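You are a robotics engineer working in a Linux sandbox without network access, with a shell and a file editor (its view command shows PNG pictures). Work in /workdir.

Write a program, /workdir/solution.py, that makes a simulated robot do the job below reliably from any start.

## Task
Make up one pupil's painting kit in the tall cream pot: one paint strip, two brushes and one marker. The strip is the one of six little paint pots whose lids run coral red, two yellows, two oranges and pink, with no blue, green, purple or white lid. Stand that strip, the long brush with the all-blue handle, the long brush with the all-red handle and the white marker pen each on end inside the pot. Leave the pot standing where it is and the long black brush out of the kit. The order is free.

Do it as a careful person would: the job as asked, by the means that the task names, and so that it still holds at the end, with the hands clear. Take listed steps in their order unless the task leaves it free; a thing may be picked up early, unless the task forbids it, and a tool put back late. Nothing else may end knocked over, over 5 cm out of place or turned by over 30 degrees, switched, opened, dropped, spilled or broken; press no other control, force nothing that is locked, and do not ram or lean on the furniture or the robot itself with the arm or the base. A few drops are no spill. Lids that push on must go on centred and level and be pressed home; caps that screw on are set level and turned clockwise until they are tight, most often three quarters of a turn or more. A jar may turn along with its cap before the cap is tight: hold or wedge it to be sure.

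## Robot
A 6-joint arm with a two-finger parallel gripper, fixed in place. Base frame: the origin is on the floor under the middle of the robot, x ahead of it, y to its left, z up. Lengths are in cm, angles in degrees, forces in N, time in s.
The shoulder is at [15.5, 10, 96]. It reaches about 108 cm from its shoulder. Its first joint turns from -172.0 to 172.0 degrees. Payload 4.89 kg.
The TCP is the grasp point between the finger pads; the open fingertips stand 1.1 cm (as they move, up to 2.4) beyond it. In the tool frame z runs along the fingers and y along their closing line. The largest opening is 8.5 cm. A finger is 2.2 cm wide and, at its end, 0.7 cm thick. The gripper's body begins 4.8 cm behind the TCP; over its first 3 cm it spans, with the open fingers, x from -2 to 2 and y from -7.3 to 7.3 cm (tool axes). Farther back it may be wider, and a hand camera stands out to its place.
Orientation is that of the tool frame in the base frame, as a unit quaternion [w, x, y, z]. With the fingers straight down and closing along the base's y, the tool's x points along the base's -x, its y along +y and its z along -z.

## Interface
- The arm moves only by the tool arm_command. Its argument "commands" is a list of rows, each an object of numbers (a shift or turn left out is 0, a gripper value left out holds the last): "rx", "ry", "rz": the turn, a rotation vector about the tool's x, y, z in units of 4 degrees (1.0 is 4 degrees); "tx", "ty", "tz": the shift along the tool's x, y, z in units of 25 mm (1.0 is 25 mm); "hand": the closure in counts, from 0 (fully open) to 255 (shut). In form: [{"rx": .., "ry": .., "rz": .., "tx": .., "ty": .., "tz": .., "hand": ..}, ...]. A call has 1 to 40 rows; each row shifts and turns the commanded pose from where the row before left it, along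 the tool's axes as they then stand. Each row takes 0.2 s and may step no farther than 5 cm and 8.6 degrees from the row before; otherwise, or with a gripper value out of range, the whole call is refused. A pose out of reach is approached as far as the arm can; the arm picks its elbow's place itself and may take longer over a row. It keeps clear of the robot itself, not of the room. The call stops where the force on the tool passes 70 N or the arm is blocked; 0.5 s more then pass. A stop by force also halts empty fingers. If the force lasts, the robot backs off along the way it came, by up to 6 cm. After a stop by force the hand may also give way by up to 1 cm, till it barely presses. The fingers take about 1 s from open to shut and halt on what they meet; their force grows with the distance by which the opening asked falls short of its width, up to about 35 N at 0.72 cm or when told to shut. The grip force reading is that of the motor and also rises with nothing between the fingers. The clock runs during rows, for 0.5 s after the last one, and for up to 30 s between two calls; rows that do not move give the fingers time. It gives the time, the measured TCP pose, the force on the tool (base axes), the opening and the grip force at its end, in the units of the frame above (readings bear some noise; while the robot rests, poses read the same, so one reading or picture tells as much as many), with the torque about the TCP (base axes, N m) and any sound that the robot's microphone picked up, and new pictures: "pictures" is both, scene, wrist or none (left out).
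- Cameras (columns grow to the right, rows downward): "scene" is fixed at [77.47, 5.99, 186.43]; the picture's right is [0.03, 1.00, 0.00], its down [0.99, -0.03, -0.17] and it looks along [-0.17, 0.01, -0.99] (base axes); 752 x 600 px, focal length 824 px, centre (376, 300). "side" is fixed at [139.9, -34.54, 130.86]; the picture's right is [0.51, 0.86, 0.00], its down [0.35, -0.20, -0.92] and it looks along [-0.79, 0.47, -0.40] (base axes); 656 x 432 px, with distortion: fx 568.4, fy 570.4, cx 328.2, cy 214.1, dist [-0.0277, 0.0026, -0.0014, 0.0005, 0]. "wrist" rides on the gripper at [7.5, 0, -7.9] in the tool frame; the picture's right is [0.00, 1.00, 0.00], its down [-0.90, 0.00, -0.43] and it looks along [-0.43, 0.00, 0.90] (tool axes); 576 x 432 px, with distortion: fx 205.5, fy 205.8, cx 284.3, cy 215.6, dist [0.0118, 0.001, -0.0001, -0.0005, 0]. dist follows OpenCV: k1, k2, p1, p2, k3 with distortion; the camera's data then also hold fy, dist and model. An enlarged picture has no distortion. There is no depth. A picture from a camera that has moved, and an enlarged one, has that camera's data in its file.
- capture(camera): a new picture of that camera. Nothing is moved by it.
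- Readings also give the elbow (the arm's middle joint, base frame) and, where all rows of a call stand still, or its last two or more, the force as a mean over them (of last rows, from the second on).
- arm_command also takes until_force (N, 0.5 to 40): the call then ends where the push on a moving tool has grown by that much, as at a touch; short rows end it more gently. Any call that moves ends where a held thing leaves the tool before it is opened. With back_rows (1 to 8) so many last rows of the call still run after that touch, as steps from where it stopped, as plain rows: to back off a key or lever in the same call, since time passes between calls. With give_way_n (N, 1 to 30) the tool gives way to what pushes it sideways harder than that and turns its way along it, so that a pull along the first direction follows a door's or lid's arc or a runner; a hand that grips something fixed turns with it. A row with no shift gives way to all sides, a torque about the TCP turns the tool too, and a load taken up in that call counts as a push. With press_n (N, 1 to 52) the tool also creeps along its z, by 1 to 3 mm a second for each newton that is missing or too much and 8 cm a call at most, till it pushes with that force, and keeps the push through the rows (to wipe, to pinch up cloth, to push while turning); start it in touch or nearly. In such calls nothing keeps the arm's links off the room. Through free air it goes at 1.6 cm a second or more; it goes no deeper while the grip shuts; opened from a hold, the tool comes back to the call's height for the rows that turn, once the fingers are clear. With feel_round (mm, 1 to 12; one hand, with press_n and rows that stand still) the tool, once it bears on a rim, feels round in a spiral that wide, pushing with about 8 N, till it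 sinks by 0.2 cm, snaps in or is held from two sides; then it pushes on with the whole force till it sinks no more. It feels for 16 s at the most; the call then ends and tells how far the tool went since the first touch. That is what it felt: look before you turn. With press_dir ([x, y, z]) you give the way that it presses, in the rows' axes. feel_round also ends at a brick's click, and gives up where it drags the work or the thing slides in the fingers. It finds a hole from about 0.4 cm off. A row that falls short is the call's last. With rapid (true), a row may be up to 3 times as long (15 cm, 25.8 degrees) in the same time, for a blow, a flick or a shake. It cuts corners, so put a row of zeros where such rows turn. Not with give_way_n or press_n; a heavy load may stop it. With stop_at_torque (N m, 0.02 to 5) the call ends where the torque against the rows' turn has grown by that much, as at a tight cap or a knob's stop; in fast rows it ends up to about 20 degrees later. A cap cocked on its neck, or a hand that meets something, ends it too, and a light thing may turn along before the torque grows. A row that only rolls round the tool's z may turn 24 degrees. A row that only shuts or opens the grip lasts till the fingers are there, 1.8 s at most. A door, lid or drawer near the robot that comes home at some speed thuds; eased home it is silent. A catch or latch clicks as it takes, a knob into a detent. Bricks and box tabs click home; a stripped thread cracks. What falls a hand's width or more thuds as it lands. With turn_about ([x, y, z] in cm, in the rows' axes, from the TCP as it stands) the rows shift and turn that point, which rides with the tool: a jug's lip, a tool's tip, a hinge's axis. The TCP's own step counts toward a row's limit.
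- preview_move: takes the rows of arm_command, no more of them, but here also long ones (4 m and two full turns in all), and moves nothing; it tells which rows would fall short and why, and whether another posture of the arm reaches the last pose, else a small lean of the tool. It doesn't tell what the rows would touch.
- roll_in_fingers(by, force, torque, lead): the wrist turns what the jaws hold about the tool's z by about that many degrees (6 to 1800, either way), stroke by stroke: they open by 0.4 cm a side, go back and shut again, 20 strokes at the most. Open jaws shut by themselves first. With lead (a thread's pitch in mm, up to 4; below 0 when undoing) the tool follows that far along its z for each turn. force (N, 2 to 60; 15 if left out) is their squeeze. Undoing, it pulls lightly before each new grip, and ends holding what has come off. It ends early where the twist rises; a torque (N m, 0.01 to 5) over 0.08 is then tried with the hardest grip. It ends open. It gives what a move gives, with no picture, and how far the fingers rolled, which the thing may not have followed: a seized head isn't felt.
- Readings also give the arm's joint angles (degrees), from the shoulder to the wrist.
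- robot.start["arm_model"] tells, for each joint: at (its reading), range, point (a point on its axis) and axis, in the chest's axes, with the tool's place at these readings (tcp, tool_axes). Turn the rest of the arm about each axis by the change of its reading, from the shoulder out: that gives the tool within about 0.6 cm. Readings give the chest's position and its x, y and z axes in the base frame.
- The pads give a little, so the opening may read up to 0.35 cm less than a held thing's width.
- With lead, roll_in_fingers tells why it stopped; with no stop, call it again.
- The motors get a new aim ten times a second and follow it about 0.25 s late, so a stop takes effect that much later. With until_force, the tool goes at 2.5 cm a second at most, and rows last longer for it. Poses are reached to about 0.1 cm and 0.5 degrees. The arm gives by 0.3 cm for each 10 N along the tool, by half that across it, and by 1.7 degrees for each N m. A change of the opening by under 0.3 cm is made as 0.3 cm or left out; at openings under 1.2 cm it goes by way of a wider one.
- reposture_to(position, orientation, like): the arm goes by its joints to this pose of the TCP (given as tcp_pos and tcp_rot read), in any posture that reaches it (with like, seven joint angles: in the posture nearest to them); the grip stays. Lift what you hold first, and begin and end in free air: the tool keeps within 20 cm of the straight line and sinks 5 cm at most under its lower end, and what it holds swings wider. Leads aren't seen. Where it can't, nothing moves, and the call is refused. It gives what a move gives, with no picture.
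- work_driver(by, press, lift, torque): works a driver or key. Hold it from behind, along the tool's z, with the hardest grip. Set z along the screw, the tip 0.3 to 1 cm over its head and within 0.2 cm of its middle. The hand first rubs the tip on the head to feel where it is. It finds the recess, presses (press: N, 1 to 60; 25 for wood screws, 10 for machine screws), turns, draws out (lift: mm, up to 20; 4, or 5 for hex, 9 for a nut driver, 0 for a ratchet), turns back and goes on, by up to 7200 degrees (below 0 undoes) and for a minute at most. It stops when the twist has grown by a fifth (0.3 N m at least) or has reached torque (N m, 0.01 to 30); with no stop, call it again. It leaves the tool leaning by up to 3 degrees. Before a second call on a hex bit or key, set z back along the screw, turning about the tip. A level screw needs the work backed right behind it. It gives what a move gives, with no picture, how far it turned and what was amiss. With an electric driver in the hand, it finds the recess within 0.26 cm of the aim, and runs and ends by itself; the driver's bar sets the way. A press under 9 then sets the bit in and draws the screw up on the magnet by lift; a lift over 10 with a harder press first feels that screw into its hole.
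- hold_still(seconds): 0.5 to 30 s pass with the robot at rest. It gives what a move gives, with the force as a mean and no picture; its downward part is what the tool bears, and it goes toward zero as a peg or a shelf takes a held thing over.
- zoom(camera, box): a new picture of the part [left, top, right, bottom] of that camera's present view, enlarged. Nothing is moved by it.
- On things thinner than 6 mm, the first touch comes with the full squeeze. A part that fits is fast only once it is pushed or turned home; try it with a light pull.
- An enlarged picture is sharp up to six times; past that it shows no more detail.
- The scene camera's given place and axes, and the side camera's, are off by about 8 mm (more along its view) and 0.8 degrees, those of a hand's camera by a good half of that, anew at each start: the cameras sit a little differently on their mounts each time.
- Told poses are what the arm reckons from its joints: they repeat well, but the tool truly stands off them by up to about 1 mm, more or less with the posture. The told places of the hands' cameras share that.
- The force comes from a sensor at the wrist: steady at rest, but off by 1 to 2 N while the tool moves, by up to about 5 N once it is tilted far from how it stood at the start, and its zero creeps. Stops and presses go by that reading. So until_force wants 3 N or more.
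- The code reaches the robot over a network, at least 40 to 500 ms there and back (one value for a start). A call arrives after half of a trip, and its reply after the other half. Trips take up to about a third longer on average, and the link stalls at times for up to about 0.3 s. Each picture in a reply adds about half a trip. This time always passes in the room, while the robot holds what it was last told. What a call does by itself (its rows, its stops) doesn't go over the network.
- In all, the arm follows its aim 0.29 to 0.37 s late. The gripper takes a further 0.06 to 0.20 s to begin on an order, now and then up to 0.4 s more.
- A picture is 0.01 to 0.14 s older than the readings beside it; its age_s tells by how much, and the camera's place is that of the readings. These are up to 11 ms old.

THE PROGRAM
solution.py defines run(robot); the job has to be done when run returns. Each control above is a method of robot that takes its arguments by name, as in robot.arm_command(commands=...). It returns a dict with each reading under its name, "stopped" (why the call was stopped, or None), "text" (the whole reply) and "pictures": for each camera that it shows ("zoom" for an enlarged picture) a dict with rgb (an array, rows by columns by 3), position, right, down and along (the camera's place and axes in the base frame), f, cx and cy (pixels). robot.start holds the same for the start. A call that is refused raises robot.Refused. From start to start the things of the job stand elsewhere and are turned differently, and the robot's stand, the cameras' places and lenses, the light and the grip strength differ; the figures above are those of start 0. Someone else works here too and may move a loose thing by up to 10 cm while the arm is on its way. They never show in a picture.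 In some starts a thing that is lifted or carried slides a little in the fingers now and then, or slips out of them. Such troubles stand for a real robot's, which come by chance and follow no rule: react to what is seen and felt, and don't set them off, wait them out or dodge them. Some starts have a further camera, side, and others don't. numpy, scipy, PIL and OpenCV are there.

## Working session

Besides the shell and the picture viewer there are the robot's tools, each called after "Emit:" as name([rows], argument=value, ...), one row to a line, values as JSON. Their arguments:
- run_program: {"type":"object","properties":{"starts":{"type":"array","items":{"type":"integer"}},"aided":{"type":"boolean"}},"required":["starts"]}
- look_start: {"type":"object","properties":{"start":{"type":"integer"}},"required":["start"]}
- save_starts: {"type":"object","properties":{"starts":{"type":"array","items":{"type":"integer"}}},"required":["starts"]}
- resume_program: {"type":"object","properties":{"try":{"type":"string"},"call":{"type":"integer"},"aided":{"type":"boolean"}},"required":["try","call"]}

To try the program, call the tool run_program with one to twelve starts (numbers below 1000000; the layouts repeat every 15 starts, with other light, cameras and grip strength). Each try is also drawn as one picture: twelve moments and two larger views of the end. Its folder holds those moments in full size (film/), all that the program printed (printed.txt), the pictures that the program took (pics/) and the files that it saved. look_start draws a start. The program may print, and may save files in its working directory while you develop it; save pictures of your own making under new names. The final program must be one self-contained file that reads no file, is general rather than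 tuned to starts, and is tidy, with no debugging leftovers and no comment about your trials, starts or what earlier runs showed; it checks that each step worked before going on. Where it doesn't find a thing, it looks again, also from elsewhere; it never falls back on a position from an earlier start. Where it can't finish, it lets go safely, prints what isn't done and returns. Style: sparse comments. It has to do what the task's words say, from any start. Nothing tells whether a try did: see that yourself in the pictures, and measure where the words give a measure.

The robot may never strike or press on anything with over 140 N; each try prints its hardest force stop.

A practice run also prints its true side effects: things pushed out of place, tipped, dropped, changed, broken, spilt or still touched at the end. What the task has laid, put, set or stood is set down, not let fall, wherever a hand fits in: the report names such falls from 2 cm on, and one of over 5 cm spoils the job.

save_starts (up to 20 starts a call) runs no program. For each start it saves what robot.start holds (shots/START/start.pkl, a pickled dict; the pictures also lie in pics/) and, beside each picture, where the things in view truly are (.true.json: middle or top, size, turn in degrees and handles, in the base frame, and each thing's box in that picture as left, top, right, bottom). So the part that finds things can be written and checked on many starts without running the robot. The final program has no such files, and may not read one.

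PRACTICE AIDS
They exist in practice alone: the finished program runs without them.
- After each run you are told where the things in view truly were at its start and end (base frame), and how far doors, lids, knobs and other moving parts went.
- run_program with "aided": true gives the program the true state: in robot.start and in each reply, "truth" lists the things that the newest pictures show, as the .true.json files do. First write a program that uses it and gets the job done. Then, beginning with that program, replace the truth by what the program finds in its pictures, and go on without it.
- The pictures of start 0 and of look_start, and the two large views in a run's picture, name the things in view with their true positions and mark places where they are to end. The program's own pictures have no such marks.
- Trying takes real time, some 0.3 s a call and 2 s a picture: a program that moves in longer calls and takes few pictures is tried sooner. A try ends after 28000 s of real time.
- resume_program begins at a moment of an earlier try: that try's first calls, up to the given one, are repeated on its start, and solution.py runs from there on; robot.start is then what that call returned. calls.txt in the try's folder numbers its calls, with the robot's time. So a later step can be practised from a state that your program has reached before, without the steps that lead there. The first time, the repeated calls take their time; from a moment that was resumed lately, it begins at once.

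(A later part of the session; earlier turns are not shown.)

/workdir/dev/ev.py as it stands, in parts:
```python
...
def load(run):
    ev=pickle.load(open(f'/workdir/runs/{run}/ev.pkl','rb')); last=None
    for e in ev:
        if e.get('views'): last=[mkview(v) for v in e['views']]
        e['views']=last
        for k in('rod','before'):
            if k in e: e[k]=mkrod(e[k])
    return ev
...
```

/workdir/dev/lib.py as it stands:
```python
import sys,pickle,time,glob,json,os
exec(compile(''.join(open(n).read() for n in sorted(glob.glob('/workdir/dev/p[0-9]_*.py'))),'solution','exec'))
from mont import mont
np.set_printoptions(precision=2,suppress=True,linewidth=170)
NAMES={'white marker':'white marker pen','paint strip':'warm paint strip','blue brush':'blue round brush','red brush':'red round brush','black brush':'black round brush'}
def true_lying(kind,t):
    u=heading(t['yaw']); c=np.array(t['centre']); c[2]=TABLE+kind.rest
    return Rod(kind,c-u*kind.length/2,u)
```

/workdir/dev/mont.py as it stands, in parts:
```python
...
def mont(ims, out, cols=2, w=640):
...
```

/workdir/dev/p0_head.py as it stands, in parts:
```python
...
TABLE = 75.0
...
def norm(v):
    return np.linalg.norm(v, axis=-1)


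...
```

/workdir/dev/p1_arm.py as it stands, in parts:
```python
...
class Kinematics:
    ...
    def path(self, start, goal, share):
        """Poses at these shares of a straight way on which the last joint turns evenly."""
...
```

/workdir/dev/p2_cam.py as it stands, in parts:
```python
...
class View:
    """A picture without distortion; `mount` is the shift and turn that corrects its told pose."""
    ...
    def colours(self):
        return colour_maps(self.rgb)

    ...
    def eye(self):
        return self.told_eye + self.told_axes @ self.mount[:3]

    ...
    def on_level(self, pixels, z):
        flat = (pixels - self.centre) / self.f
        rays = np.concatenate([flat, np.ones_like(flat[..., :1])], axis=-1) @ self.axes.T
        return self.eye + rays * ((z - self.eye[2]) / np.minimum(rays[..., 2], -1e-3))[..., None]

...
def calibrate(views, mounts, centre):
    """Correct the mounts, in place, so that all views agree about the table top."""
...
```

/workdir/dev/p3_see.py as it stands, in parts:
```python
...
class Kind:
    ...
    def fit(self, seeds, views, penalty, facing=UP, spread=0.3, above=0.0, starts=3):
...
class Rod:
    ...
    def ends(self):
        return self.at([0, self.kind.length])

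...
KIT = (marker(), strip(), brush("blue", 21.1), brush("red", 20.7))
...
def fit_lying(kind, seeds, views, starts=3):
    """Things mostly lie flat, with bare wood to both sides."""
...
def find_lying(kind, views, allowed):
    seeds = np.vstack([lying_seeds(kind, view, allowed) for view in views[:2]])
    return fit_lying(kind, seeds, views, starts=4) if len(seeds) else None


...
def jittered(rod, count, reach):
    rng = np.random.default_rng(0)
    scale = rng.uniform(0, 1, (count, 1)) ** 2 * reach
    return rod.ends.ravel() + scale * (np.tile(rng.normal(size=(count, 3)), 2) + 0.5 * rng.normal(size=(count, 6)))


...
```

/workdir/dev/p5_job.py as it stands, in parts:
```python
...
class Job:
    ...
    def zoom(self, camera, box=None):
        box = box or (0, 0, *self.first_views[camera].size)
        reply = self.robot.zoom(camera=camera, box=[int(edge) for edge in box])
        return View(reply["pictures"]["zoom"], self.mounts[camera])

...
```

```bash
cd /workdir; cat > solution.py <<'EOF'
def run(robot):
    s=robot.start
    print({k:s[k] for k in ('clock','tcp_pos','tcp_rot','width','stopped') if k in s}); print(s.get('text','')[:500])
    for cam,box in (('scene',[0,0,752,600]),('wrist',[0,0,576,432])):
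        z=robot.zoom(camera=cam,box=box)
        print([(t['name'],t['centre'],t.get('foot_top_z')) for t in z.get('truth',[]) if 'warm' in t['name']])
EOF
```

```text
(no output)
```

Emit:
resume_program(try="015_start1005", call=69, aided=true)

```text
start 1005: the program ran to its end; ended at 135 s after 2 calls; force stops 0; side effects: strip a lid6 is still touched; picture: runs/016_start1005/film.png
truly, at the start (base frame, cm): warm paint strip middle [64.1, -19.0, 75.8], turned -65.0 degrees; brush pot middle [66.7, 13.4, 80.0], turned 99.0 degrees; blue round brush middle [85.2, 31.5, 75.5], turned -130.0 degrees; red round brush middle [82.2, 34.2, 75.5], turned -130.0 degrees; white marker pen middle [74.0, -11.1, 75.7], turned -118.0 degrees; coral paint lid middle [61.1, -12.6, 76.7], turned to -0.0 degrees (shut 0.0, open 150.0); lemon paint lid middle [62.3, -15.2, 76.7], turned to -0.0 degrees (shut 0.0, open 150.0); yellow paint lid middle [63.5, -17.8, 76.7], turned to -0.0 degrees (shut 0.0, open 150.0); amber paint lid middle [64.7, -20.3, 76.7], turned to -0.0 degrees (shut 0.0, open 150.0); orange paint lid middle [65.9, -22.9, 76.7], turned to -0.0 degrees (shut 0.0, open 150.0); pink paint lid middle [67.1, -25.5, 76.7], turned to -0.0 degrees (shut 0.0, open 150.0)
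truly, at the end (base frame, cm): warm paint strip middle [64.2, -19.0, 75.8], turned -64.0 degrees; brush pot middle [66.7, 13.4, 80.0], turned 99.0 degrees; blue round brush middle [85.2, 31.5, 75.5], turned -130.0 degrees; red round brush middle [82.2, 34.2, 75.5], turned -130.0 degrees; white marker pen middle [66.2, 11.5, 82.6], turned -115.0 degrees; pink paint lid middle [67.2, -25.4, 76.7], turned to 0.0 degrees (shut 0.0, open 150.0); orange paint lid middle [65.9, -22.8, 76.7], turned to -0.0 degrees (shut 0.0, open 150.0); amber paint lid middle [64.7, -20.3, 76.7], turned to -0.0 degrees (shut 0.0, open 150.0); yellow paint lid middle [63.5, -17.7, 76.7], turned to -0.0 degrees (shut 0.0, open 150.0); lemon paint lid middle [62.3, -15.2, 76.7], turned to -0.0 degrees (shut 0.0, open 150.0); coral paint lid middle [61.1, -12.6, 76.7], turned to -0.0 degrees (shut 0.0, open 150.0); green paint jar middle [99.7, -10.6, 78.0], turned 0.0 degrees; green jar lid middle [99.7, -10.6, 80.6], turned 0.0 degrees; leaf canvas block middle [90.5, 11.3, 75.8], turned -47.0 degrees
truly, parts that move: coral paint lid turns from 0 (shut) to 150 (open) degrees: -0 at the start, -0 to -0 on the way, -0 at the end; lemon paint lid turns from 0 (shut) to 150 (open) degrees: -0 at the start, -0 to -0 on the way, -0 at the end; yellow paint lid turns from 0 (shut) to 150 (open) degrees: -0 at the start, -0 to -0 on the way, -0 at the end; amber paint lid turns from 0 (shut) to 150 (open) degrees: -0 at the start, -0 to -0 on the way, -0 at the end; orange paint lid turns from 0 (shut) to 150 (open) degrees: -0 at the start, -0 to -0 on the way, -0 at the end; pink paint lid turns from 0 (shut) to 150 (open) degrees: -0 at the start, -0 to -0 on the way, 0 at the end; ink pad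 lid turns from 0 (shut) to 175 (open) degrees: 175 at the start, 175 to 175 on the way, 175 at the end
{'clock': 134.6, 'tcp_pos': [66.79, -24.98, 77.69], 'tcp_rot': [-0.184, 0.528, 0.821, 0.115], 'width': 2.52, 'stopped': None}
clock: 134.6
tcp_pos: [66.79, -24.98, 77.69]
tcp_rot: [-0.184, 0.528, 0.821, 0.115]
ft_force: [0.1, 1.0, 1.3]
mean force: [0.16, 1.03, 1.26]
torque: [-0.2, -0.02, -0.01]
width: 2.52
grasp_force: 20.2
joint angles: [-38.2, 46.2, 0.0, 77.8, 101.3, 79.1, 25.1]
elbow: [30.51, -18.4, 125.4]
joints allow a turn about the tool's z of: [150.0, -200.0]
chest position: [-0.0, 0.02, 96.0]
chest axes: [[1.0, 0.0, 0.0], [0.0, 1.0, 0.0], [0.0, 0.0, 1.0]]
[('warm paint strip', [64.2, -19.0, 75.8], [75.0, 76.6])]
[('warm paint strip', [64.2, -19.0, 75.8], [75.0, 76.6])]
```

Emit:
resume_program(try="015_start1005", call=70, aided=true)

```text
start 1005: the program ran to its end; ended at 137 s after 2 calls; force stops 0; side effects: strip a lid6 is still touched; picture: runs/017_start1005/film.png
truly, at the start (base frame, cm): warm paint strip middle [64.1, -19.0, 75.8], turned -65.0 degrees; brush pot middle [66.7, 13.4, 80.0], turned 99.0 degrees; blue round brush middle [85.2, 31.5, 75.5], turned -130.0 degrees; red round brush middle [82.2, 34.2, 75.5], turned -130.0 degrees; white marker pen middle [74.0, -11.1, 75.7], turned -118.0 degrees; coral paint lid middle [61.1, -12.6, 76.7], turned to -0.0 degrees (shut 0.0, open 150.0); lemon paint lid middle [62.3, -15.2, 76.7], turned to -0.0 degrees (shut 0.0, open 150.0); yellow paint lid middle [63.5, -17.8, 76.7], turned to -0.0 degrees (shut 0.0, open 150.0); amber paint lid middle [64.7, -20.3, 76.7], turned to -0.0 degrees (shut 0.0, open 150.0); orange paint lid middle [65.9, -22.9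, 76.7], turned to -0.0 degrees (shut 0.0, open 150.0); pink paint lid middle [67.1, -25.5, 76.7], turned to -0.0 degrees (shut 0.0, open 150.0)
truly, at the end (base frame, cm): warm paint strip middle [64.2, -19.0, 87.8], turned -64.0 degrees; brush pot middle [66.7, 13.4, 80.0], turned 99.0 degrees; blue round brush middle [85.2, 31.5, 75.5], turned -130.0 degrees; red round brush middle [82.2, 34.2, 75.5], turned -130.0 degrees; white marker pen middle [66.2, 11.5, 82.6], turned -115.0 degrees; pink paint lid middle [67.2, -25.4, 88.7], turned to 0.0 degrees (shut 0.0, open 150.0); orange paint lid middle [66.0, -22.9, 88.7], turned to -0.0 degrees (shut 0.0, open 150.0); amber paint lid middle [64.7, -20.3, 88.7], turned to -0.0 degrees (shut 0.0, open 150.0); yellow paint lid middle [63.5, -17.7, 88.7], turned to -0.0 degrees (shut 0.0, open 150.0); lemon paint lid middle [62.3, -15.2, 88.7], turned to -0.0 degrees (shut 0.0, open 150.0); coral paint lid middle [61.1, -12.6, 88.7], turned to -0.0 degrees (shut 0.0, open 150.0); green jar lid middle [99.7, -10.6, 80.6], turned 0.0 degrees; green paint jar middle [99.7, -10.6, 78.0], turned 0.0 degrees
truly, parts that move: coral paint lid turns from 0 (shut) to 150 (open) degrees: -0 at the start, -0 to -0 on the way, -0 at the end; lemon paint lid turns from 0 (shut) to 150 (open) degrees: -0 at the start, -0 to -0 on the way, -0 at the end; yellow paint lid turns from 0 (shut) to 150 (open) degrees: -0 at the start, -0 to -0 on the way, -0 at the end; amber paint lid turns from 0 (shut) to 150 (open) degrees: -0 at the start, -0 to -0 on the way, -0 at the end; orange paint lid turns from 0 (shut) to 150 (open) degrees: -0 at the start, -0 to -0 on the way, -0 at the end; pink paint lid turns from 0 (shut) to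 150 (open) degrees: -0 at the start, -0 to -0 on the way, 0 at the end
{'clock': 136.6, 'tcp_pos': [66.79, -24.98, 89.65], 'tcp_rot': [-0.184, 0.528, 0.821, 0.115], 'width': 2.52, 'stopped': None}
clock: 136.6
tcp_pos: [66.79, -24.98, 89.65]
tcp_rot: [-0.184, 0.528, 0.821, 0.115]
ft_force: [0.9, 0.6, 0.4]
torque: [-0.15, 0.11, 0.05]
width: 2.52
grasp_force: 20.1
joint angles: [-38.2, 38.5, 0.0, 72.1, 87.9, 79.1, 25.1]
elbow: [27.19, -15.8, 129.21]
joints allow a turn about the tool's z of: [150.0, -200.0]
chest position: [-0.0, 0.02, 96.0]
chest axes: [[1.0, 0.0, 0.0], [0.0, 1.0, 0.0], [0.0, 0.0, 1.0]]
[('warm paint strip', [64.2, -19.0, 87.8], [86.9, 88.6])]
[('warm paint strip', [64.2, -19.0, 87.8], [86.9, 88.6])]
```

Emit:
resume_program(try="015_start1005", call=71, aided=true)

```text
start 1005: the program ran to its end; ended at 140 s after 2 calls; force stops 0; side effects: strip a lid6 is still touched; picture: runs/018_start1005/film.png
truly, at the start (base frame, cm): warm paint strip middle [64.1, -19.0, 75.8], turned -65.0 degrees; brush pot middle [66.7, 13.4, 80.0], turned 99.0 degrees; blue round brush middle [85.2, 31.5, 75.5], turned -130.0 degrees; red round brush middle [82.2, 34.2, 75.5], turned -130.0 degrees; white marker pen middle [74.0, -11.1, 75.7], turned -118.0 degrees; coral paint lid middle [61.1, -12.6, 76.7], turned to -0.0 degrees (shut 0.0, open 150.0); lemon paint lid middle [62.3, -15.2, 76.7], turned to -0.0 degrees (shut 0.0, open 150.0); yellow paint lid middle [63.5, -17.8, 76.7], turned to -0.0 degrees (shut 0.0, open 150.0); amber paint lid middle [64.7, -20.3, 76.7], turned to -0.0 degrees (shut 0.0, open 150.0); orange paint lid middle [65.9, -22.9, 76.7], turned to -0.0 degrees (shut 0.0, open 150.0); pink paint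 lid middle [67.1, -25.5, 76.7], turned to -0.0 degrees (shut 0.0, open 150.0)
truly, at the end (base frame, cm): warm paint strip middle [67.8, 20.2, 104.6], turned -54.0 degrees; brush pot middle [66.7, 13.4, 80.0], turned 99.0 degrees; blue round brush middle [85.2, 31.5, 75.5], turned -130.0 degrees; red round brush middle [82.2, 34.2, 75.5], turned -130.0 degrees; white marker pen middle [66.2, 11.5, 82.6], turned -115.0 degrees; pink paint lid middle [70.4, 16.7, 110.2], turned to 0.0 degrees (shut 0.0, open 150.0); orange paint lid middle [69.3, 18.3, 108.2], turned to -0.0 degrees (shut 0.0, open 150.0); amber paint lid middle [68.1, 20.0, 106.2], turned to -0.0 degrees (shut 0.0, open 150.0); yellow paint lid middle [66.9, 21.6, 104.2], turned to -0.0 degrees (shut 0.0, open 150.0); lemon paint lid middle [65.7, 23.3, 102.3], turned to -0.0 degrees (shut 0.0, open 150.0); coral paint lid middle [64.6, 24.9, 100.3], turned to -0.0 degrees (shut 0.0, open 150.0); sponge middle [60.8, 28.3, 76.6]; rubber stamp middle [65.0, 41.0, 78.9], turned -45.0 degrees; leaf canvas block middle [90.5, 11.3, 75.8], turned -47.0 degrees; black round brush middle [79.1, 37.0, 75.5], turned -130.0 degrees
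truly, parts that move: coral paint lid turns from 0 (shut) to 150 (open) degrees: -0 at the start, -0 to -0 on the way, -0 at the end; lemon paint lid turns from 0 (shut) to 150 (open) degrees: -0 at the start, -0 to -0 on the way, -0 at the end; yellow paint lid turns from 0 (shut) to 150 (open) degrees: -0 at the start, -0 to -0 on the way, -0 at the end; amber paint lid turns from 0 (shut) to 150 (open) degrees: -0 at the start, -0 to -0 on the way, -0 at the end; orange paint lid turns from 0 (shut) to 150 (open) degrees: -0 at the start, -0 to -0 on the way, -0 at the end; pink paint lid turns from 0 (shut) to 150 (open) degrees: -0 at the start, -0 to -0 on the way, 0 at the end
{'clock': 139.8, 'tcp_pos': [69.91, 17.56, 110.52], 'tcp_rot': [0.086, 0.508, 0.847, -0.129], 'width': 2.52, 'stopped': None}
clock: 139.8
tcp_pos: [69.91, 17.56, 110.52]
tcp_rot: [0.086, 0.508, 0.847, -0.129]
ft_force: [-0.5, -1.0, -1.5]
torque: [0.08, -0.1, 0.03]
width: 2.52
grasp_force: 20.1
joint angles: [10.1, 24.6, 0.0, 66.3, 88.7, 107.7, 72.3]
elbow: [23.29, 3.8, 134.61]
joints allow a turn about the tool's z of: [100.0, -240.0]
chest position: [-0.0, 0.02, 96.0]
chest axes: [[1.0, 0.0001, 0.0], [-0.0001, 1.0, 0.0], [0.0, 0.0, 1.0]]
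[('warm paint strip', [67.8, 20.2, 104.6], [98.2, 111.0])]
[('warm paint strip', [67.8, 20.2, 104.6], [98.2, 111.0])]
```

```bash
cd /workdir; cp dev/final_v1.txt solution.py; ls shots | tr '\n' ' '; ls shots/0 shots/0/pics; cat dev/mont.py; cat dev/t_scene.py | head -30
```

```text
0 1 10 11 12 13 14 15 16 17 18 19 2 3 4 5 6 7 8 9 shots/0:
pics
start.pkl

shots/0/pics:
000_scene.json
000_scene.png
000_scene.true.json
000_side.json
000_side.png
000_side.true.json
000_wrist.json
000_wrist.png
000_wrist.true.json
import sys, cv2, numpy as np
def mont(ims, out, cols=2, w=640):
    L=[]
    for im in ims:
        if isinstance(im,str): im=cv2.imread(im)
        if im.ndim==2: im=cv2.cvtColor(im,cv2.COLOR_GRAY2BGR)
        s=w/im.shape[1]
        L.append(cv2.resize(im,None,fx=s,fy=s,interpolation=cv2.INTER_AREA if s<1 else cv2.INTER_CUBIC))
    h=max(i.shape[0] for i in L); rows=-(-len(L)//cols)
    M=np.zeros((rows*h,cols*w,3),np.uint8)
    for k,i in enumerate(L): M[k//cols*h:k//cols*h+i.shape[0],k%cols*w:k%cols*w+i.shape[1]]=i[:,:w]
    cv2.imwrite(out,M)
if __name__=='__main__':
    mont(sys.argv[4:],sys.argv[1],int(sys.argv[2]),int(sys.argv[3]))
from lib import *
for i in sorted(int(d) for d in os.listdir('shots'))[int(sys.argv[1]):int(sys.argv[2])]:
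    s=pickle.load(open(f'shots/{i}/start.pkl','rb'))
    T={t['name']:t for t in json.load(open(f'shots/{i}/pics/000_scene.true.json'))['things']}
    v=View(s['pictures']['scene'],np.zeros(6)); t0=time.time()
    ok=lambda p: norm(p[...,:2]-[6,0])<112
    out=[]
    for k in KIT:
        r=find_lying(k,[v],ok); t=true_lying(k,T[NAMES[k.name]])
        r2=find_lying(k,[v],lambda p: ok(p)&((norm(p-r.middle)>13)|(norm(np.cross(p-r.middle,r.axis))>2.5)))
        out.append(f"{k.name[:3]} {r.gap(t):4.1f} {'+' if r.axis@t.axis>0 else '-'} {r.score:.2f}/{r2.score if r2 else 0:.2f}")
    S=pot_seeds(v); c,sc=find_pot([v],S); tp=np.array(T['brush pot']['centre'])
    S2=S[norm(S[:,:2]-tp[:2])>6]; c2,sc2=find_pot([v],S2)
    print(i,' | '.join(out),f"| pot {norm(c[:2]-tp[:2]):.1f} {sc:.2f}/{sc2:.2f} {len(S)} t={time.time()-t0:.0f}")
```

```bash
cd /workdir; ls runs/015_start1005/pics | head -80 | tr '\n' ' '; cat runs/015_start1005/printed.txt | head -3; ls runs/015_start1005; python3 dev/mont.py v/a.png 2 700 runs/015_start1005/film/03_102s.png runs/015_start1005/film/04_135s.png
```

```text
000_scene.json 000_scene.png 000_side.json 000_side.png 000_wrist.json 000_wrist.png 001_zoom.json 001_zoom.png 003_zoom.json 003_zoom.png 006_zoom.json 006_zoom.png 008_zoom.json 008_zoom.png 010_zoom.json 010_zoom.png 013_zoom.json 013_zoom.png 015_zoom.json 015_zoom.png 016_zoom.json 016_zoom.png 020_zoom.json 020_zoom.png 023_zoom.json 023_zoom.png 025_zoom.json 025_zoom.png 027_zoom.json 027_zoom.png 031_zoom.json 031_zoom.png 032_zoom.json 032_zoom.png 035_zoom.json 035_zoom.png 045_zoom.json 045_zoom.png 046_zoom.json 046_zoom.png 048_zoom.json 048_zoom.png 057_zoom.json 057_zoom.png 060_zoom.json 060_zoom.png 062_zoom.json 062_zoom.png 064_zoom.json 064_zoom.png 067_zoom.json 067_zoom.png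 069_zoom.json 069_zoom.png 071_zoom.json 071_zoom.png 075_zoom.json 075_zoom.png 076_zoom.json 076_zoom.png 078_zoom.json 078_zoom.png 088_zoom.json 088_zoom.png 091_zoom.json 091_zoom.png 093_zoom.json 093_zoom.png 095_zoom.json 095_zoom.png 096_zoom.json 096_zoom.png 099_zoom.json 099_zoom.png 100_zoom.json 100_zoom.png 101_zoom.json 101_zoom.png 102_zoom.json 102_zoom.png paint strip: it slipped out of the fingers
paint strip: it was not found
paint strip: it was not found
calls.txt
film
film.png
pics
printed.txt
solution.py
```

View /workdir/v/a.png

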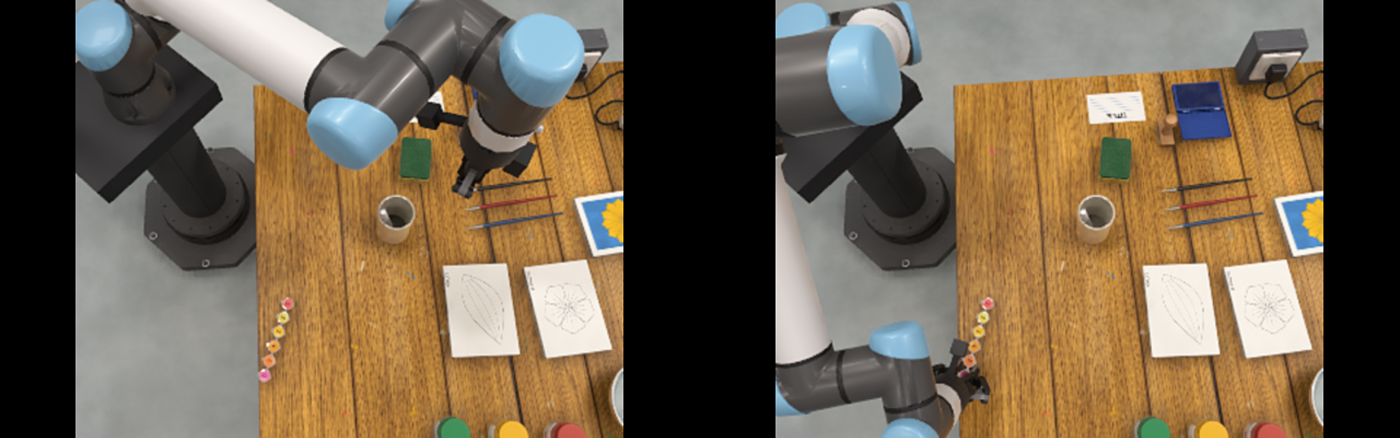

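```bash
cd /workdir; for f in $(grep -l "slipped" runs/*/log.txt); do echo $f; grep -E "slipped|lying 3 paint" $f | cut -c1-110 | awk '/slipped/{print prev; print; want=1; next} want{print; want=0} {prev=$0}'; done 2>/dev/null | head -50
cat > dev/t_edge.py <<'EOF'
from lib import *
from scipy.spatial import ConvexHull
ims=[]
for i in range(20):
    s=pickle.load(open(f'/workdir/shots/{i}/start.pkl','rb'))
    T={t['name']:t for t in json.load(open(f'/workdir/shots/{i}/pics/000_scene.true.json'))['things']}
    v=View(s['pictures']['scene'],np.zeros(6))
    wood=cv2.morphologyEx(np.uint8(v.colours['clutter']<0.3),cv2.MORPH_OPEN,np.ones((9,9)))
    px=cv2.convexHull(cv2.findNonZero(wood))[:,0]
    P=v.on_level(px,TABLE)[:,:2]; E=ConvexHull(P).equations
    inset=lambda q:-(q[...,:2]@E[:,:2].T+E[:,2]).max(axis=-1)
    print(i,*[f"{k.name[:3]} {inset(true_lying(k,T[NAMES[k.name]]).ends).round()}" for k in KIT],'pot',inset(np.array(T['brush pot']['centre'])).round())
    im=v.rgb[...,::-1].copy(); cv2.polylines(im,[px],True,(0,255,0),3); ims.append(im)
mont(ims[:15],'/workdir/v/a.png',5,300)
EOF
cd dev; python3 t_edge.py
```

```text
runs/007_start5/log.txt

paint strip: it slipped out of the fingers

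paint strip: it slipped out of the fingers
runs/007_start6/log.txt

blue brush: it slipped out of the fingers
runs/011_start9/log.txt
[73 189s] lying 3 paint strip mid [65.95 -6.52 75.8 ] az 46 el 0 low 75.8 sc 0.76 | err [ 0.15  0.08 -0.  ] ya
paint strip: it slipped out of the fingers
[104 260s] lying 3 paint strip mid [65.43 -6.55 75.79] az 45 el 0 low 75.8 sc 0.75 | err [ 0.13  0.05 -0.01] y
runs/012_start24/log.txt
[64 115s] lying 3 paint strip mid [65.87 -6.47 75.8 ] az 46 el 0 low 75.8 sc 0.83 | err [ 0.07  0.13 -0.  ] ya
paint strip: it slipped out of the fingers
[94 168s] lying 3 paint strip mid [63.17 -4.67 75.76] az 40 el 0 low 75.7 sc 0.16 | err [ 0.17  0.03 -0.24] ya
runs/013_start17/log.txt
[61 126s] lying 3 paint strip mid [ 63.59 -21.72  75.8 ] az -73 el 0 low 75.8 sc 0.82 | err [ 0.19 -0.02 -0.  
paint strip: it slipped out of the fingers
[89 179s] lying 3 paint strip mid [ 65.22 -17.47  75.8 ] az -91 el 0 low 75.8 sc 0.46 | err [-0.08  0.13 -0.3 
runs/014_start5/log.txt
[83 158s] lying 3 paint strip mid [ 68.45 -23.86  75.76] az 35 el 0 low 75.7 sc 0.84 | err [ 0.15 -0.16 -0.04]
paint strip: it slipped out of the fingers
[110 198s] lying 3 paint strip mid [ 69.27 -23.2   75.81] az 48 el 0 low 75.8 sc 0.67 | err [ 0.17 -0.1  -0.19
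0 whi [20. 11.] pai [8. 2.] blu [ 7. 20.] red [10. 23.] pot 29.0
1 whi [ 5. 11.] pai [20. 31.] blu [35. 38.] red [32. 34.] pot 32.0
2 whi [13. 14.] pai [9. 2.] blu [35. 40.] red [27. 23.] pot 30.0
3 whi [29. 15.] pai [20.  4.] blu [ 9. 29.] red [30.  9.] pot 31.0
4 whi [ 9. 15.] pai [21. 29.] blu [38. 40.] red [27. 21.] pot 38.0
5 whi [3. 1.] pai [ 1. 17.] blu [21. 40.] red [19. 36.] pot 29.0
6 whi [21. 25.] pai [ 4. 20.] blu [19. 35.] red [11. 27.] pot 30.0
7 whi [13. -1.] pai [17.  8.] blu [23.  6.] red [30. 13.] pot 21.0
8 whi [10. 11.] pai [20. 18.] blu [13. 30.] red [15. 32.] pot 36.0
9 whi [17.  6.] pai [ 8. 25.] blu [33. 39.] red [26. 20.] pot 28.0
10 whi [10.  2.] pai [7. 9.] blu [20. 38.] red [17. 35.] pot 30.0
11 whi [ 6. 16.] pai [ 0. 16.] blu [36. 38.] red [32. 34.] pot 33.0
12 whi [ 9. 10.] pai [32. 17.] blu [16. 35.] red [14. 33.] pot 28.0
13 whi [7. 0.] pai [15. 25.] blu [21. 40.] red [24. 17.] pot 29.0
14 whi [1. 6.] pai [15. 17.] blu [24.  8.] red [14. 29.] pot 29.0
15 whi [25. 12.] pai [8. 3.] blu [ 9. 30.] red [ 9. 30.] pot 30.0
16 whi [ 3. 16.] pai [19. 30.] blu [ 9. 29.] red [10. 29.] pot 31.0
17 whi [14. 18.] pai [11.  3.] blu [ 9. 30.] red [12. 23.] pot 31.0
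18 whi [19. 13.] pai [18.  2.] blu [27. 39.] red [41. 27.] pot 29.0
19 whi [21. 14.] pai [20. 28.] blu [36. 37.] red [24. 18.] pot 36.0
```

View /workdir/v/a.png

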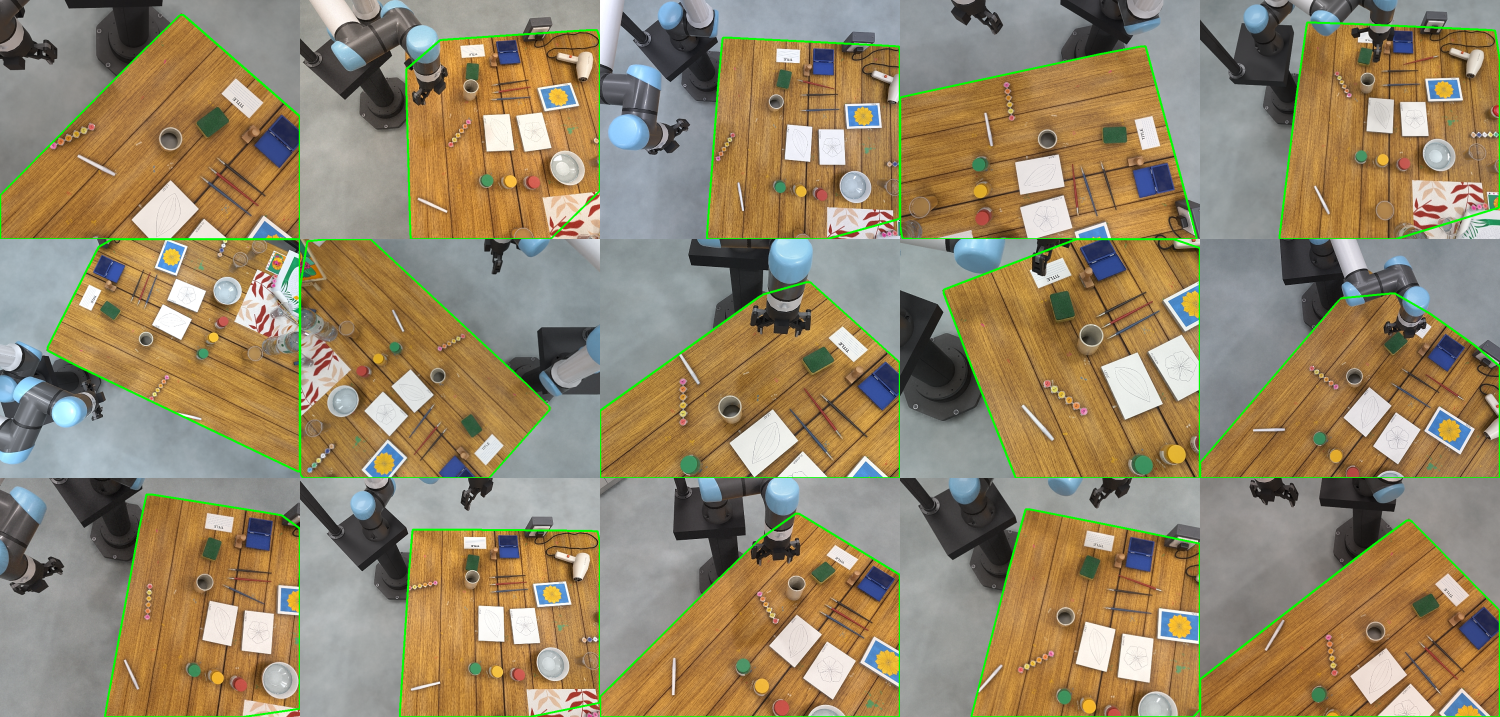

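```bash
cd /workdir; sed -n 54,92p runs/015_start1009/calls.txt | tr '\n' ';'; ls runs/015_start1009/pics/*zoom.png | sed -n 20,42p | xargs -n1 basename | tr '\n' ' '; python3 dev/mont.py v/a.png 5 300 $(ls runs/015_start1009/pics/*zoom.png | sed -n 23,37p)
```

```text
54 127.5 s arm_command;55 127.8 s zoom;56 133.0 s arm_command;57 133.2 s zoom;58 134.6 s arm_command;59 134.8 s zoom;60 136.2 s arm_command;61 136.5 s zoom;62 144.4 s arm_command;63 149.3 s arm_command;64 149.5 s zoom;65 150.4 s zoom;66 153.2 s arm_command;67 153.4 s zoom;68 154.9 s arm_command;69 157.3 s arm_command;70 160.2 s arm_command;71 161.3 s arm_command;72 163.1 s arm_command;73 165.2 s arm_command;74 167.3 s arm_command;75 172.1 s arm_command;76 172.3 s zoom;77 173.8 s arm_command;78 174.0 s zoom;79 175.4 s arm_command;80 175.6 s zoom;81 182.6 s arm_command;82 187.5 s arm_command;83 187.7 s zoom;84 188.5 s zoom;85 191.0 s arm_command;86 191.2 s zoom;87 192.7 s arm_command;88 194.9 s arm_command;89 197.4 s arm_command;90 198.4 s arm_command;91 200.1 s arm_command;92 202.1 s arm_command;062_zoom.png 064_zoom.png 066_zoom.png 067_zoom.png 070_zoom.png 073_zoom.png 075_zoom.png 077_zoom.png 081_zoom.png 082_zoom.png 085_zoom.png 096_zoom.png 098_zoom.png 100_zoom.png 104_zoom.png 105_zoom.png 107_zoom.png 118_zoom.png 119_zoom.png 121_zoom.png 130_zoom.png 132_zoom.png 134_zoom.png 
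```

View /workdir/v/a.png

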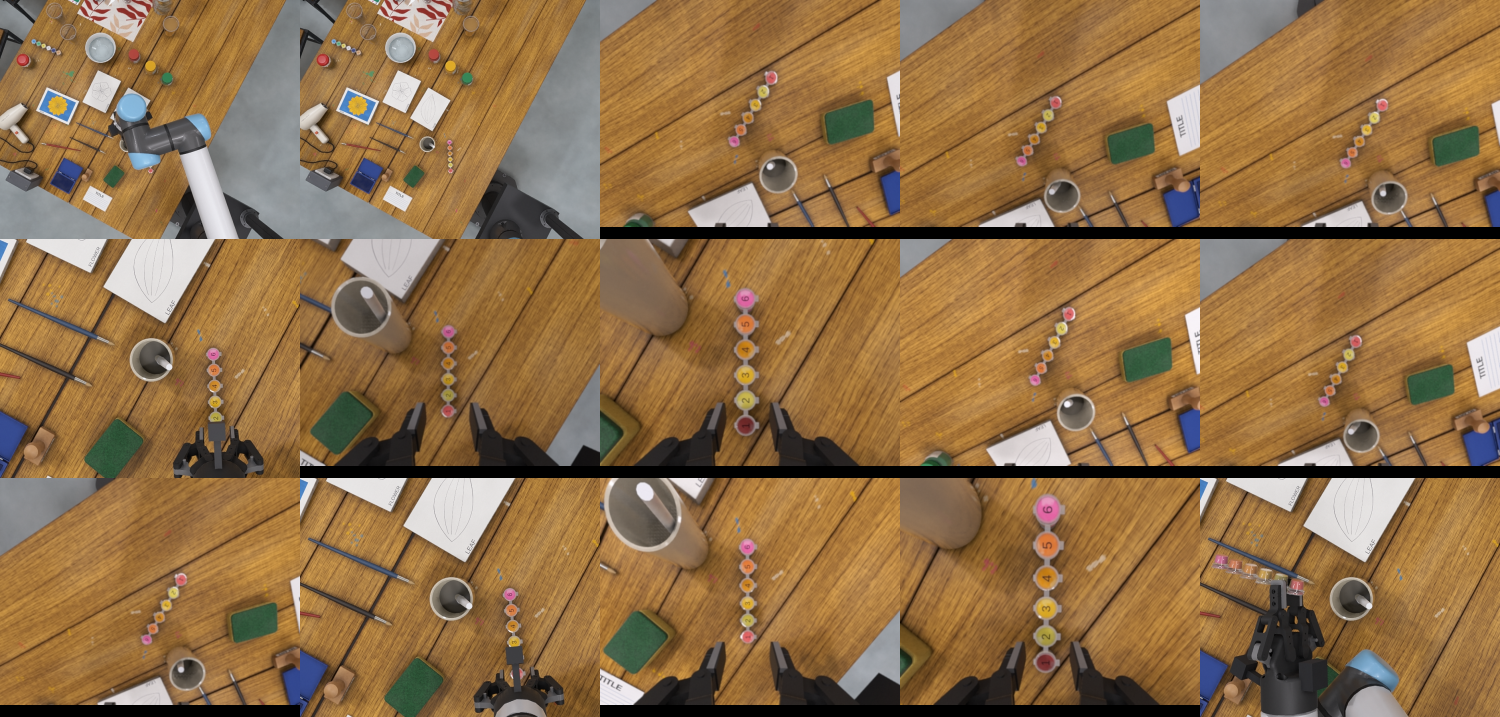

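```bash
cd /workdir; cat > solution.py <<'EOF'
def run(robot):
    s=robot.start
    print({k:s[k] for k in ('clock','tcp_pos','tcp_rot','width','grasp_force','stopped') if k in s})
    robot.zoom(camera='wrist',box=[200,150,370,330])
EOF
grep -h -A1 "grip Grip.*hold=1[23].[94]" runs/01[1234]_*/log.txt >/dev/null; grep -h "   width" runs/01[1234]_*/log.txt | awk '{print $4}' | awk '$1>1.7 && $1<3.6' | sort -n | uniq -c | tr '\n' ';'
```

```text
      1 1.88;      1 2.18;      4 2.2;      1 2.21;      1 2.23;      7 2.24;      1 2.26;      9 2.28;     14 2.31;     10 2.32;      9 2.33;     11 2.35;      6 2.36;      6 2.37;      5 2.39;     10 2.4;      2 2.41;      1 2.51;      9 2.52;      1 2.53;      4 2.55;      5 2.56;      3 2.57;      1 2.68;      1 2.72;      2 2.76;      2 2.79;      4 2.8;      6 2.81;      1 2.82;      8 2.83;      9 2.84;      8 2.85;      6 2.88;      1 3.17;      1 3.28;
```

Emit:
resume_program(try="015_start1009", call=72)

```text
start 1009: the program ran to its end; ended at 164 s after 1 calls; force stops 0; side effects: strip a lid1 is still touched; strip a lid2 is still touched; picture: runs/019_start1009/film.png
truly, at the start (base frame, cm): warm paint strip middle [47.0, -20.0, 75.8], turned -59.0 degrees; brush pot middle [59.4, -20.6, 80.0], turned 64.0 degrees; blue round brush middle [77.5, -18.0, 75.5], turned -175.0 degrees; red round brush middle [89.1, -2.5, 75.5], turned 18.0 degrees; white marker pen middle [40.8, -78.4, 75.7], turned 123.0 degrees; green jar lid middle [58.0, -58.0, 80.6], turned -45.0 degrees; green paint jar middle [58.0, -58.0, 78.0], turned -45.0 degrees; yellow jar lid middle [68.0, -59.2, 80.6], turned -36.0 degrees; pink paint lid middle [50.6, -26.1, 76.7], turned to -0.0 degrees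 (shut 0.0, open 150.0); yellow paint jar middle [68.0, -59.2, 78.0], turned -36.0 degrees; orange paint lid middle [49.1, -23.7, 76.7], turned to -0.0 degrees (shut 0.0, open 150.0)
truly, at the end (base frame, cm): warm paint strip middle [47.1, -19.7, 75.8], turned -56.0 degrees; brush pot middle [59.4, -20.6, 80.0], turned 64.0 degrees; blue round brush middle [77.5, -18.0, 75.5], turned -175.0 degrees; red round brush middle [89.1, -2.5, 75.5], turned 18.0 degrees; white marker pen middle [57.6, -21.0, 82.6], turned -168.0 degrees; coral paint lid middle [43.1, -13.9, 76.7], turned to -0.0 degrees (shut 0.0, open 150.0); lemon paint lid middle [44.7, -16.2, 76.7], turned to -0.0 degrees (shut 0.0, open 150.0); yellow paint lid middle [46.3, -18.6, 76.7], turned to -0.0 degrees (shut 0.0, open 150.0); amber paint lid middle [47.8, -20.9, 76.7], turned to -0.0 degrees (shut 0.0, open 150.0); orange paint lid middle [49.4, -23.3, 76.7], turned to -0.0 degrees (shut 0.0, open 150.0); pink paint lid middle [51.0, -25.6, 76.7], turned to -0.0 degrees (shut 0.0, open 150.0); sponge middle [58.0, -3.0, 76.6]; index card middle [60.0, 11.0, 75.1], turned -180.0 degrees; leaf canvas block middle [67.0, -36.0, 75.8], turned -92.0 degrees; rubber stamp middle [70.0, 3.0, 78.9], turned -90.0 degrees; black round brush middle [77.1, -9.8, 75.5], turned -175.0 degrees
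truly, parts that move: pink paint lid turns from 0 (shut) to 150 (open) degrees: -0 at the start, -0 to -0 on the way, -0 at the end; orange paint lid turns from 0 (shut) to 150 (open) degrees: -0 at the start, -0 to -0 on the way, -0 at the end; amber paint lid turns from 0 (shut) to 150 (open) degrees: -0 at the start, -0 to -0 on the way, -0 at the end; yellow paint lid turns from 0 (shut) to 150 (open) degrees: -0 at the start, -0 to -0 on the way, -0 at the end; lemon paint lid turns from 0 (shut) to 150 (open) degrees: -0 at the start, -0 to -0 on the way, -0 at the end; coral paint lid turns from 0 (shut) to 150 (open) degrees: -0 at the start, -0 to -0 on the way, -0 at the end; ink pad lid turns from 0 (shut) to 175 (open) degrees: 175 at the start, 175 to 175 on the way, 175 at the end
{'clock': 163.1, 'tcp_pos': [43.87, -14.86, 79.2], 'tcp_rot': [0.101, 0.856, -0.471, 0.191], 'width': 0.0, 'grasp_force': 32.1, 'stopped': None}
```

```bash
cd /workdir; cp dev/final_v1.txt solution.py; cat > dev/t_h.py <<'EOF'
from ev import *
run='/workdir/runs/015_start1009/pics/'
files=sorted(glob.glob(run+'*_zoom.png'))
M={'wrist':np.zeros(6),'scene':np.zeros(6)}
def get(f):
    d=json.load(open(f[:-3]+'json')); d['rgb']=cv2.imread(f)[...,::-1].copy()
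    return View(d,M['scene'] if d['position'][2]>160 else M['wrist'])
V=[get(f) for f in files[:40]]
for i,v in enumerate(V[:32]): print(i,os.path.basename(files[i]),v.eye.round(1),end=' | ')
k=[i for i,v in enumerate(V) if v.eye[2]<160][0]
print(calibrate([V[k],V[k+2],V[k+3],V[k+4],V[k+5]],M,np.array([59.4,-20.6,85])),M)
kind=KIT[1]
for a in (24,30):
    vs=V[a:a+3]
    r=find_lying(kind,vs,lambda p:norm(p)>0); print(r.ends,r.score)
    fl=r.ends.copy(); fl[:,2]=75.8
    t=true_lying(kind,dict(yaw=-59,centre=[47,-20,75.8]))
    r2=fit_lying(kind,jittered(t,2000,1.0),vs); print(r2.ends,r2.score)
EOF
cd dev; python3 t_h.py; grep -h "lying 3" ../runs/01[1234]_*/log.txt | grep -v black | awk '{for(i=1;i<=NF;i++){if($i=="el")e=$(i+1); if($i=="sc")s=$(i+1)}; if(s>0.4) print $5,e}' | sort | uniq -c | tr '\n' ';'
```

```text
0 001_zoom.png [ 52.9 -30.6 200.6] | 1 003_zoom.png [ 61.2 -21.6 120.3] | 2 006_zoom.png [ 57.7 -17.4 120.3] | 3 008_zoom.png [ 55.8 -22.4 120.3] | 4 010_zoom.png [ 66.1  -9.2 116.2] | 5 014_zoom.png [ 56.4 -34.  116.2] | 6 016_zoom.png [ 52.9 -30.6 200.6] | 7 017_zoom.png [ 52.9 -30.6 200.6] | 8 021_zoom.png [ 52.9 -30.6 200.6] | 9 024_zoom.png [ 37.8 -69.2 120.1] | 10 026_zoom.png [ 37.7 -63.8 120.2] | 11 028_zoom.png [ 32.8 -66.  120.4] | 12 033_zoom.png [ 52.9 -30.6 200.6] | 13 034_zoom.png [ 39.7 -77.  100.3] | 14 036_zoom.png [ 39.6 -77.   90.8] | 15 047_zoom.png [ 52.9 -30.6 200.6] | 16 048_zoom.png [ 52.9 -30.6 200.6] | 17 050_zoom.png [ 52.9 -30.6 200.6] | 18 059_zoom.png [ 66.   -9.  116.3] | 19 062_zoom.png [ 61.  -21.5 120.3] | 20 064_zoom.png [ 46.  -15.5 116.2] | 21 066_zoom.png [ 56.4 -33.9 116.2] | 22 067_zoom.png [ 52.9 -30.6 200.6] | 23 070_zoom.png [ 52.9 -30.6 200.6] | 24 073_zoom.png [ 48.4 -21.5 120.2] | 25 075_zoom.png [ 45.4 -16.8 120.3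] | 26 077_zoom.png [ 43.  -21.7 120.4] | 27 081_zoom.png [ 52.9 -30.6 200.6] | 28 082_zoom.png [ 45.6 -18.1 101.4] | 29 085_zoom.png [ 45.5 -18.1  91.9] | 30 096_zoom.png [ 48.7 -21.  120.3] | 31 098_zoom.png [ 45.5 -16.6 120.3] | (1297, np.float64(0.024282831506802438)) {'wrist': array([ 0.07,  0.16, -0.88, -0.15,  0.53, -0.31]), 'scene': array([ 1.17, -0.21, -1.36, -0.08, -0.52, -0.65])}
[[ 42.8  -13.34  77.07]
 [ 51.23 -27.23  75.8 ]] 0.7421030102790879
[[ 42.81 -13.33  76.95]
 [ 51.22 -27.25  75.82]] 0.7421051516880206
[[ 42.58 -13.21  76.67]
 [ 51.67 -26.72  75.81]] 0.7503304705812712
[[ 42.58 -13.21  76.59]
 [ 51.66 -26.72  75.8 ]] 0.7504441808741025
      8 blue 0;     17 blue 1;     33 paint 0;      7 paint 1;      1 paint 2;     14 red 0;     40 red 1;     16 white 0;     13 white 1;
```

```bash
cd /workdir/dev; cat >> t_h.py <<'EOF'
for a in (24,30):
    vs=V[a:a+3]
    for rise in ((0,0),(1.2,0),(1.6,1.6),(0,1.2),(-.3,0)):
        def pen(first,axis):
            h=np.stack([first[:,2],first[:,2]+kind.length*axis[:,2]],-1)-75.8-np.array(rise); return norm(h)**2
        r=kind.fit(jittered(t,2000,1.0),vs,pen); print(rise,round(r.score,3),end='; ')
    print()
for j,kk,yaw,c in ((9,KIT[0],123,[40.8,-78.4,75.7]),):
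    t=true_lying(kk,dict(yaw=yaw,centre=c)); vs=V[j:j+3]
    for rise in ((0,0),(1.2,0),(1.6,1.6),(0,1.2),(-.3,0)):
        def pen(first,axis):
            h=np.stack([first[:,2],first[:,2]+kk.length*axis[:,2]],-1)-75.7-np.array(rise); return norm(h)**2
        r=kk.fit(jittered(t,2000,1.0),vs,pen); print(rise,round(r.score,3),end='; ')
EOF
python3 t_h.py | tail -3
```

```text
(0, 0) 0.736; (1.2, 0) 0.761; (1.6, 1.6) 0.712; (0, 1.2) 0.727; (-0.3, 0) 0.729; 
(0, 0) 0.747; (1.2, 0) 0.765; (1.6, 1.6) 0.724; (0, 1.2) 0.737; (-0.3, 0) 0.737; 
(0, 0) 0.946; (1.2, 0) 0.877; (1.6, 1.6) 0.817; (0, 1.2) 0.946; (-0.3, 0) 0.953; 
```

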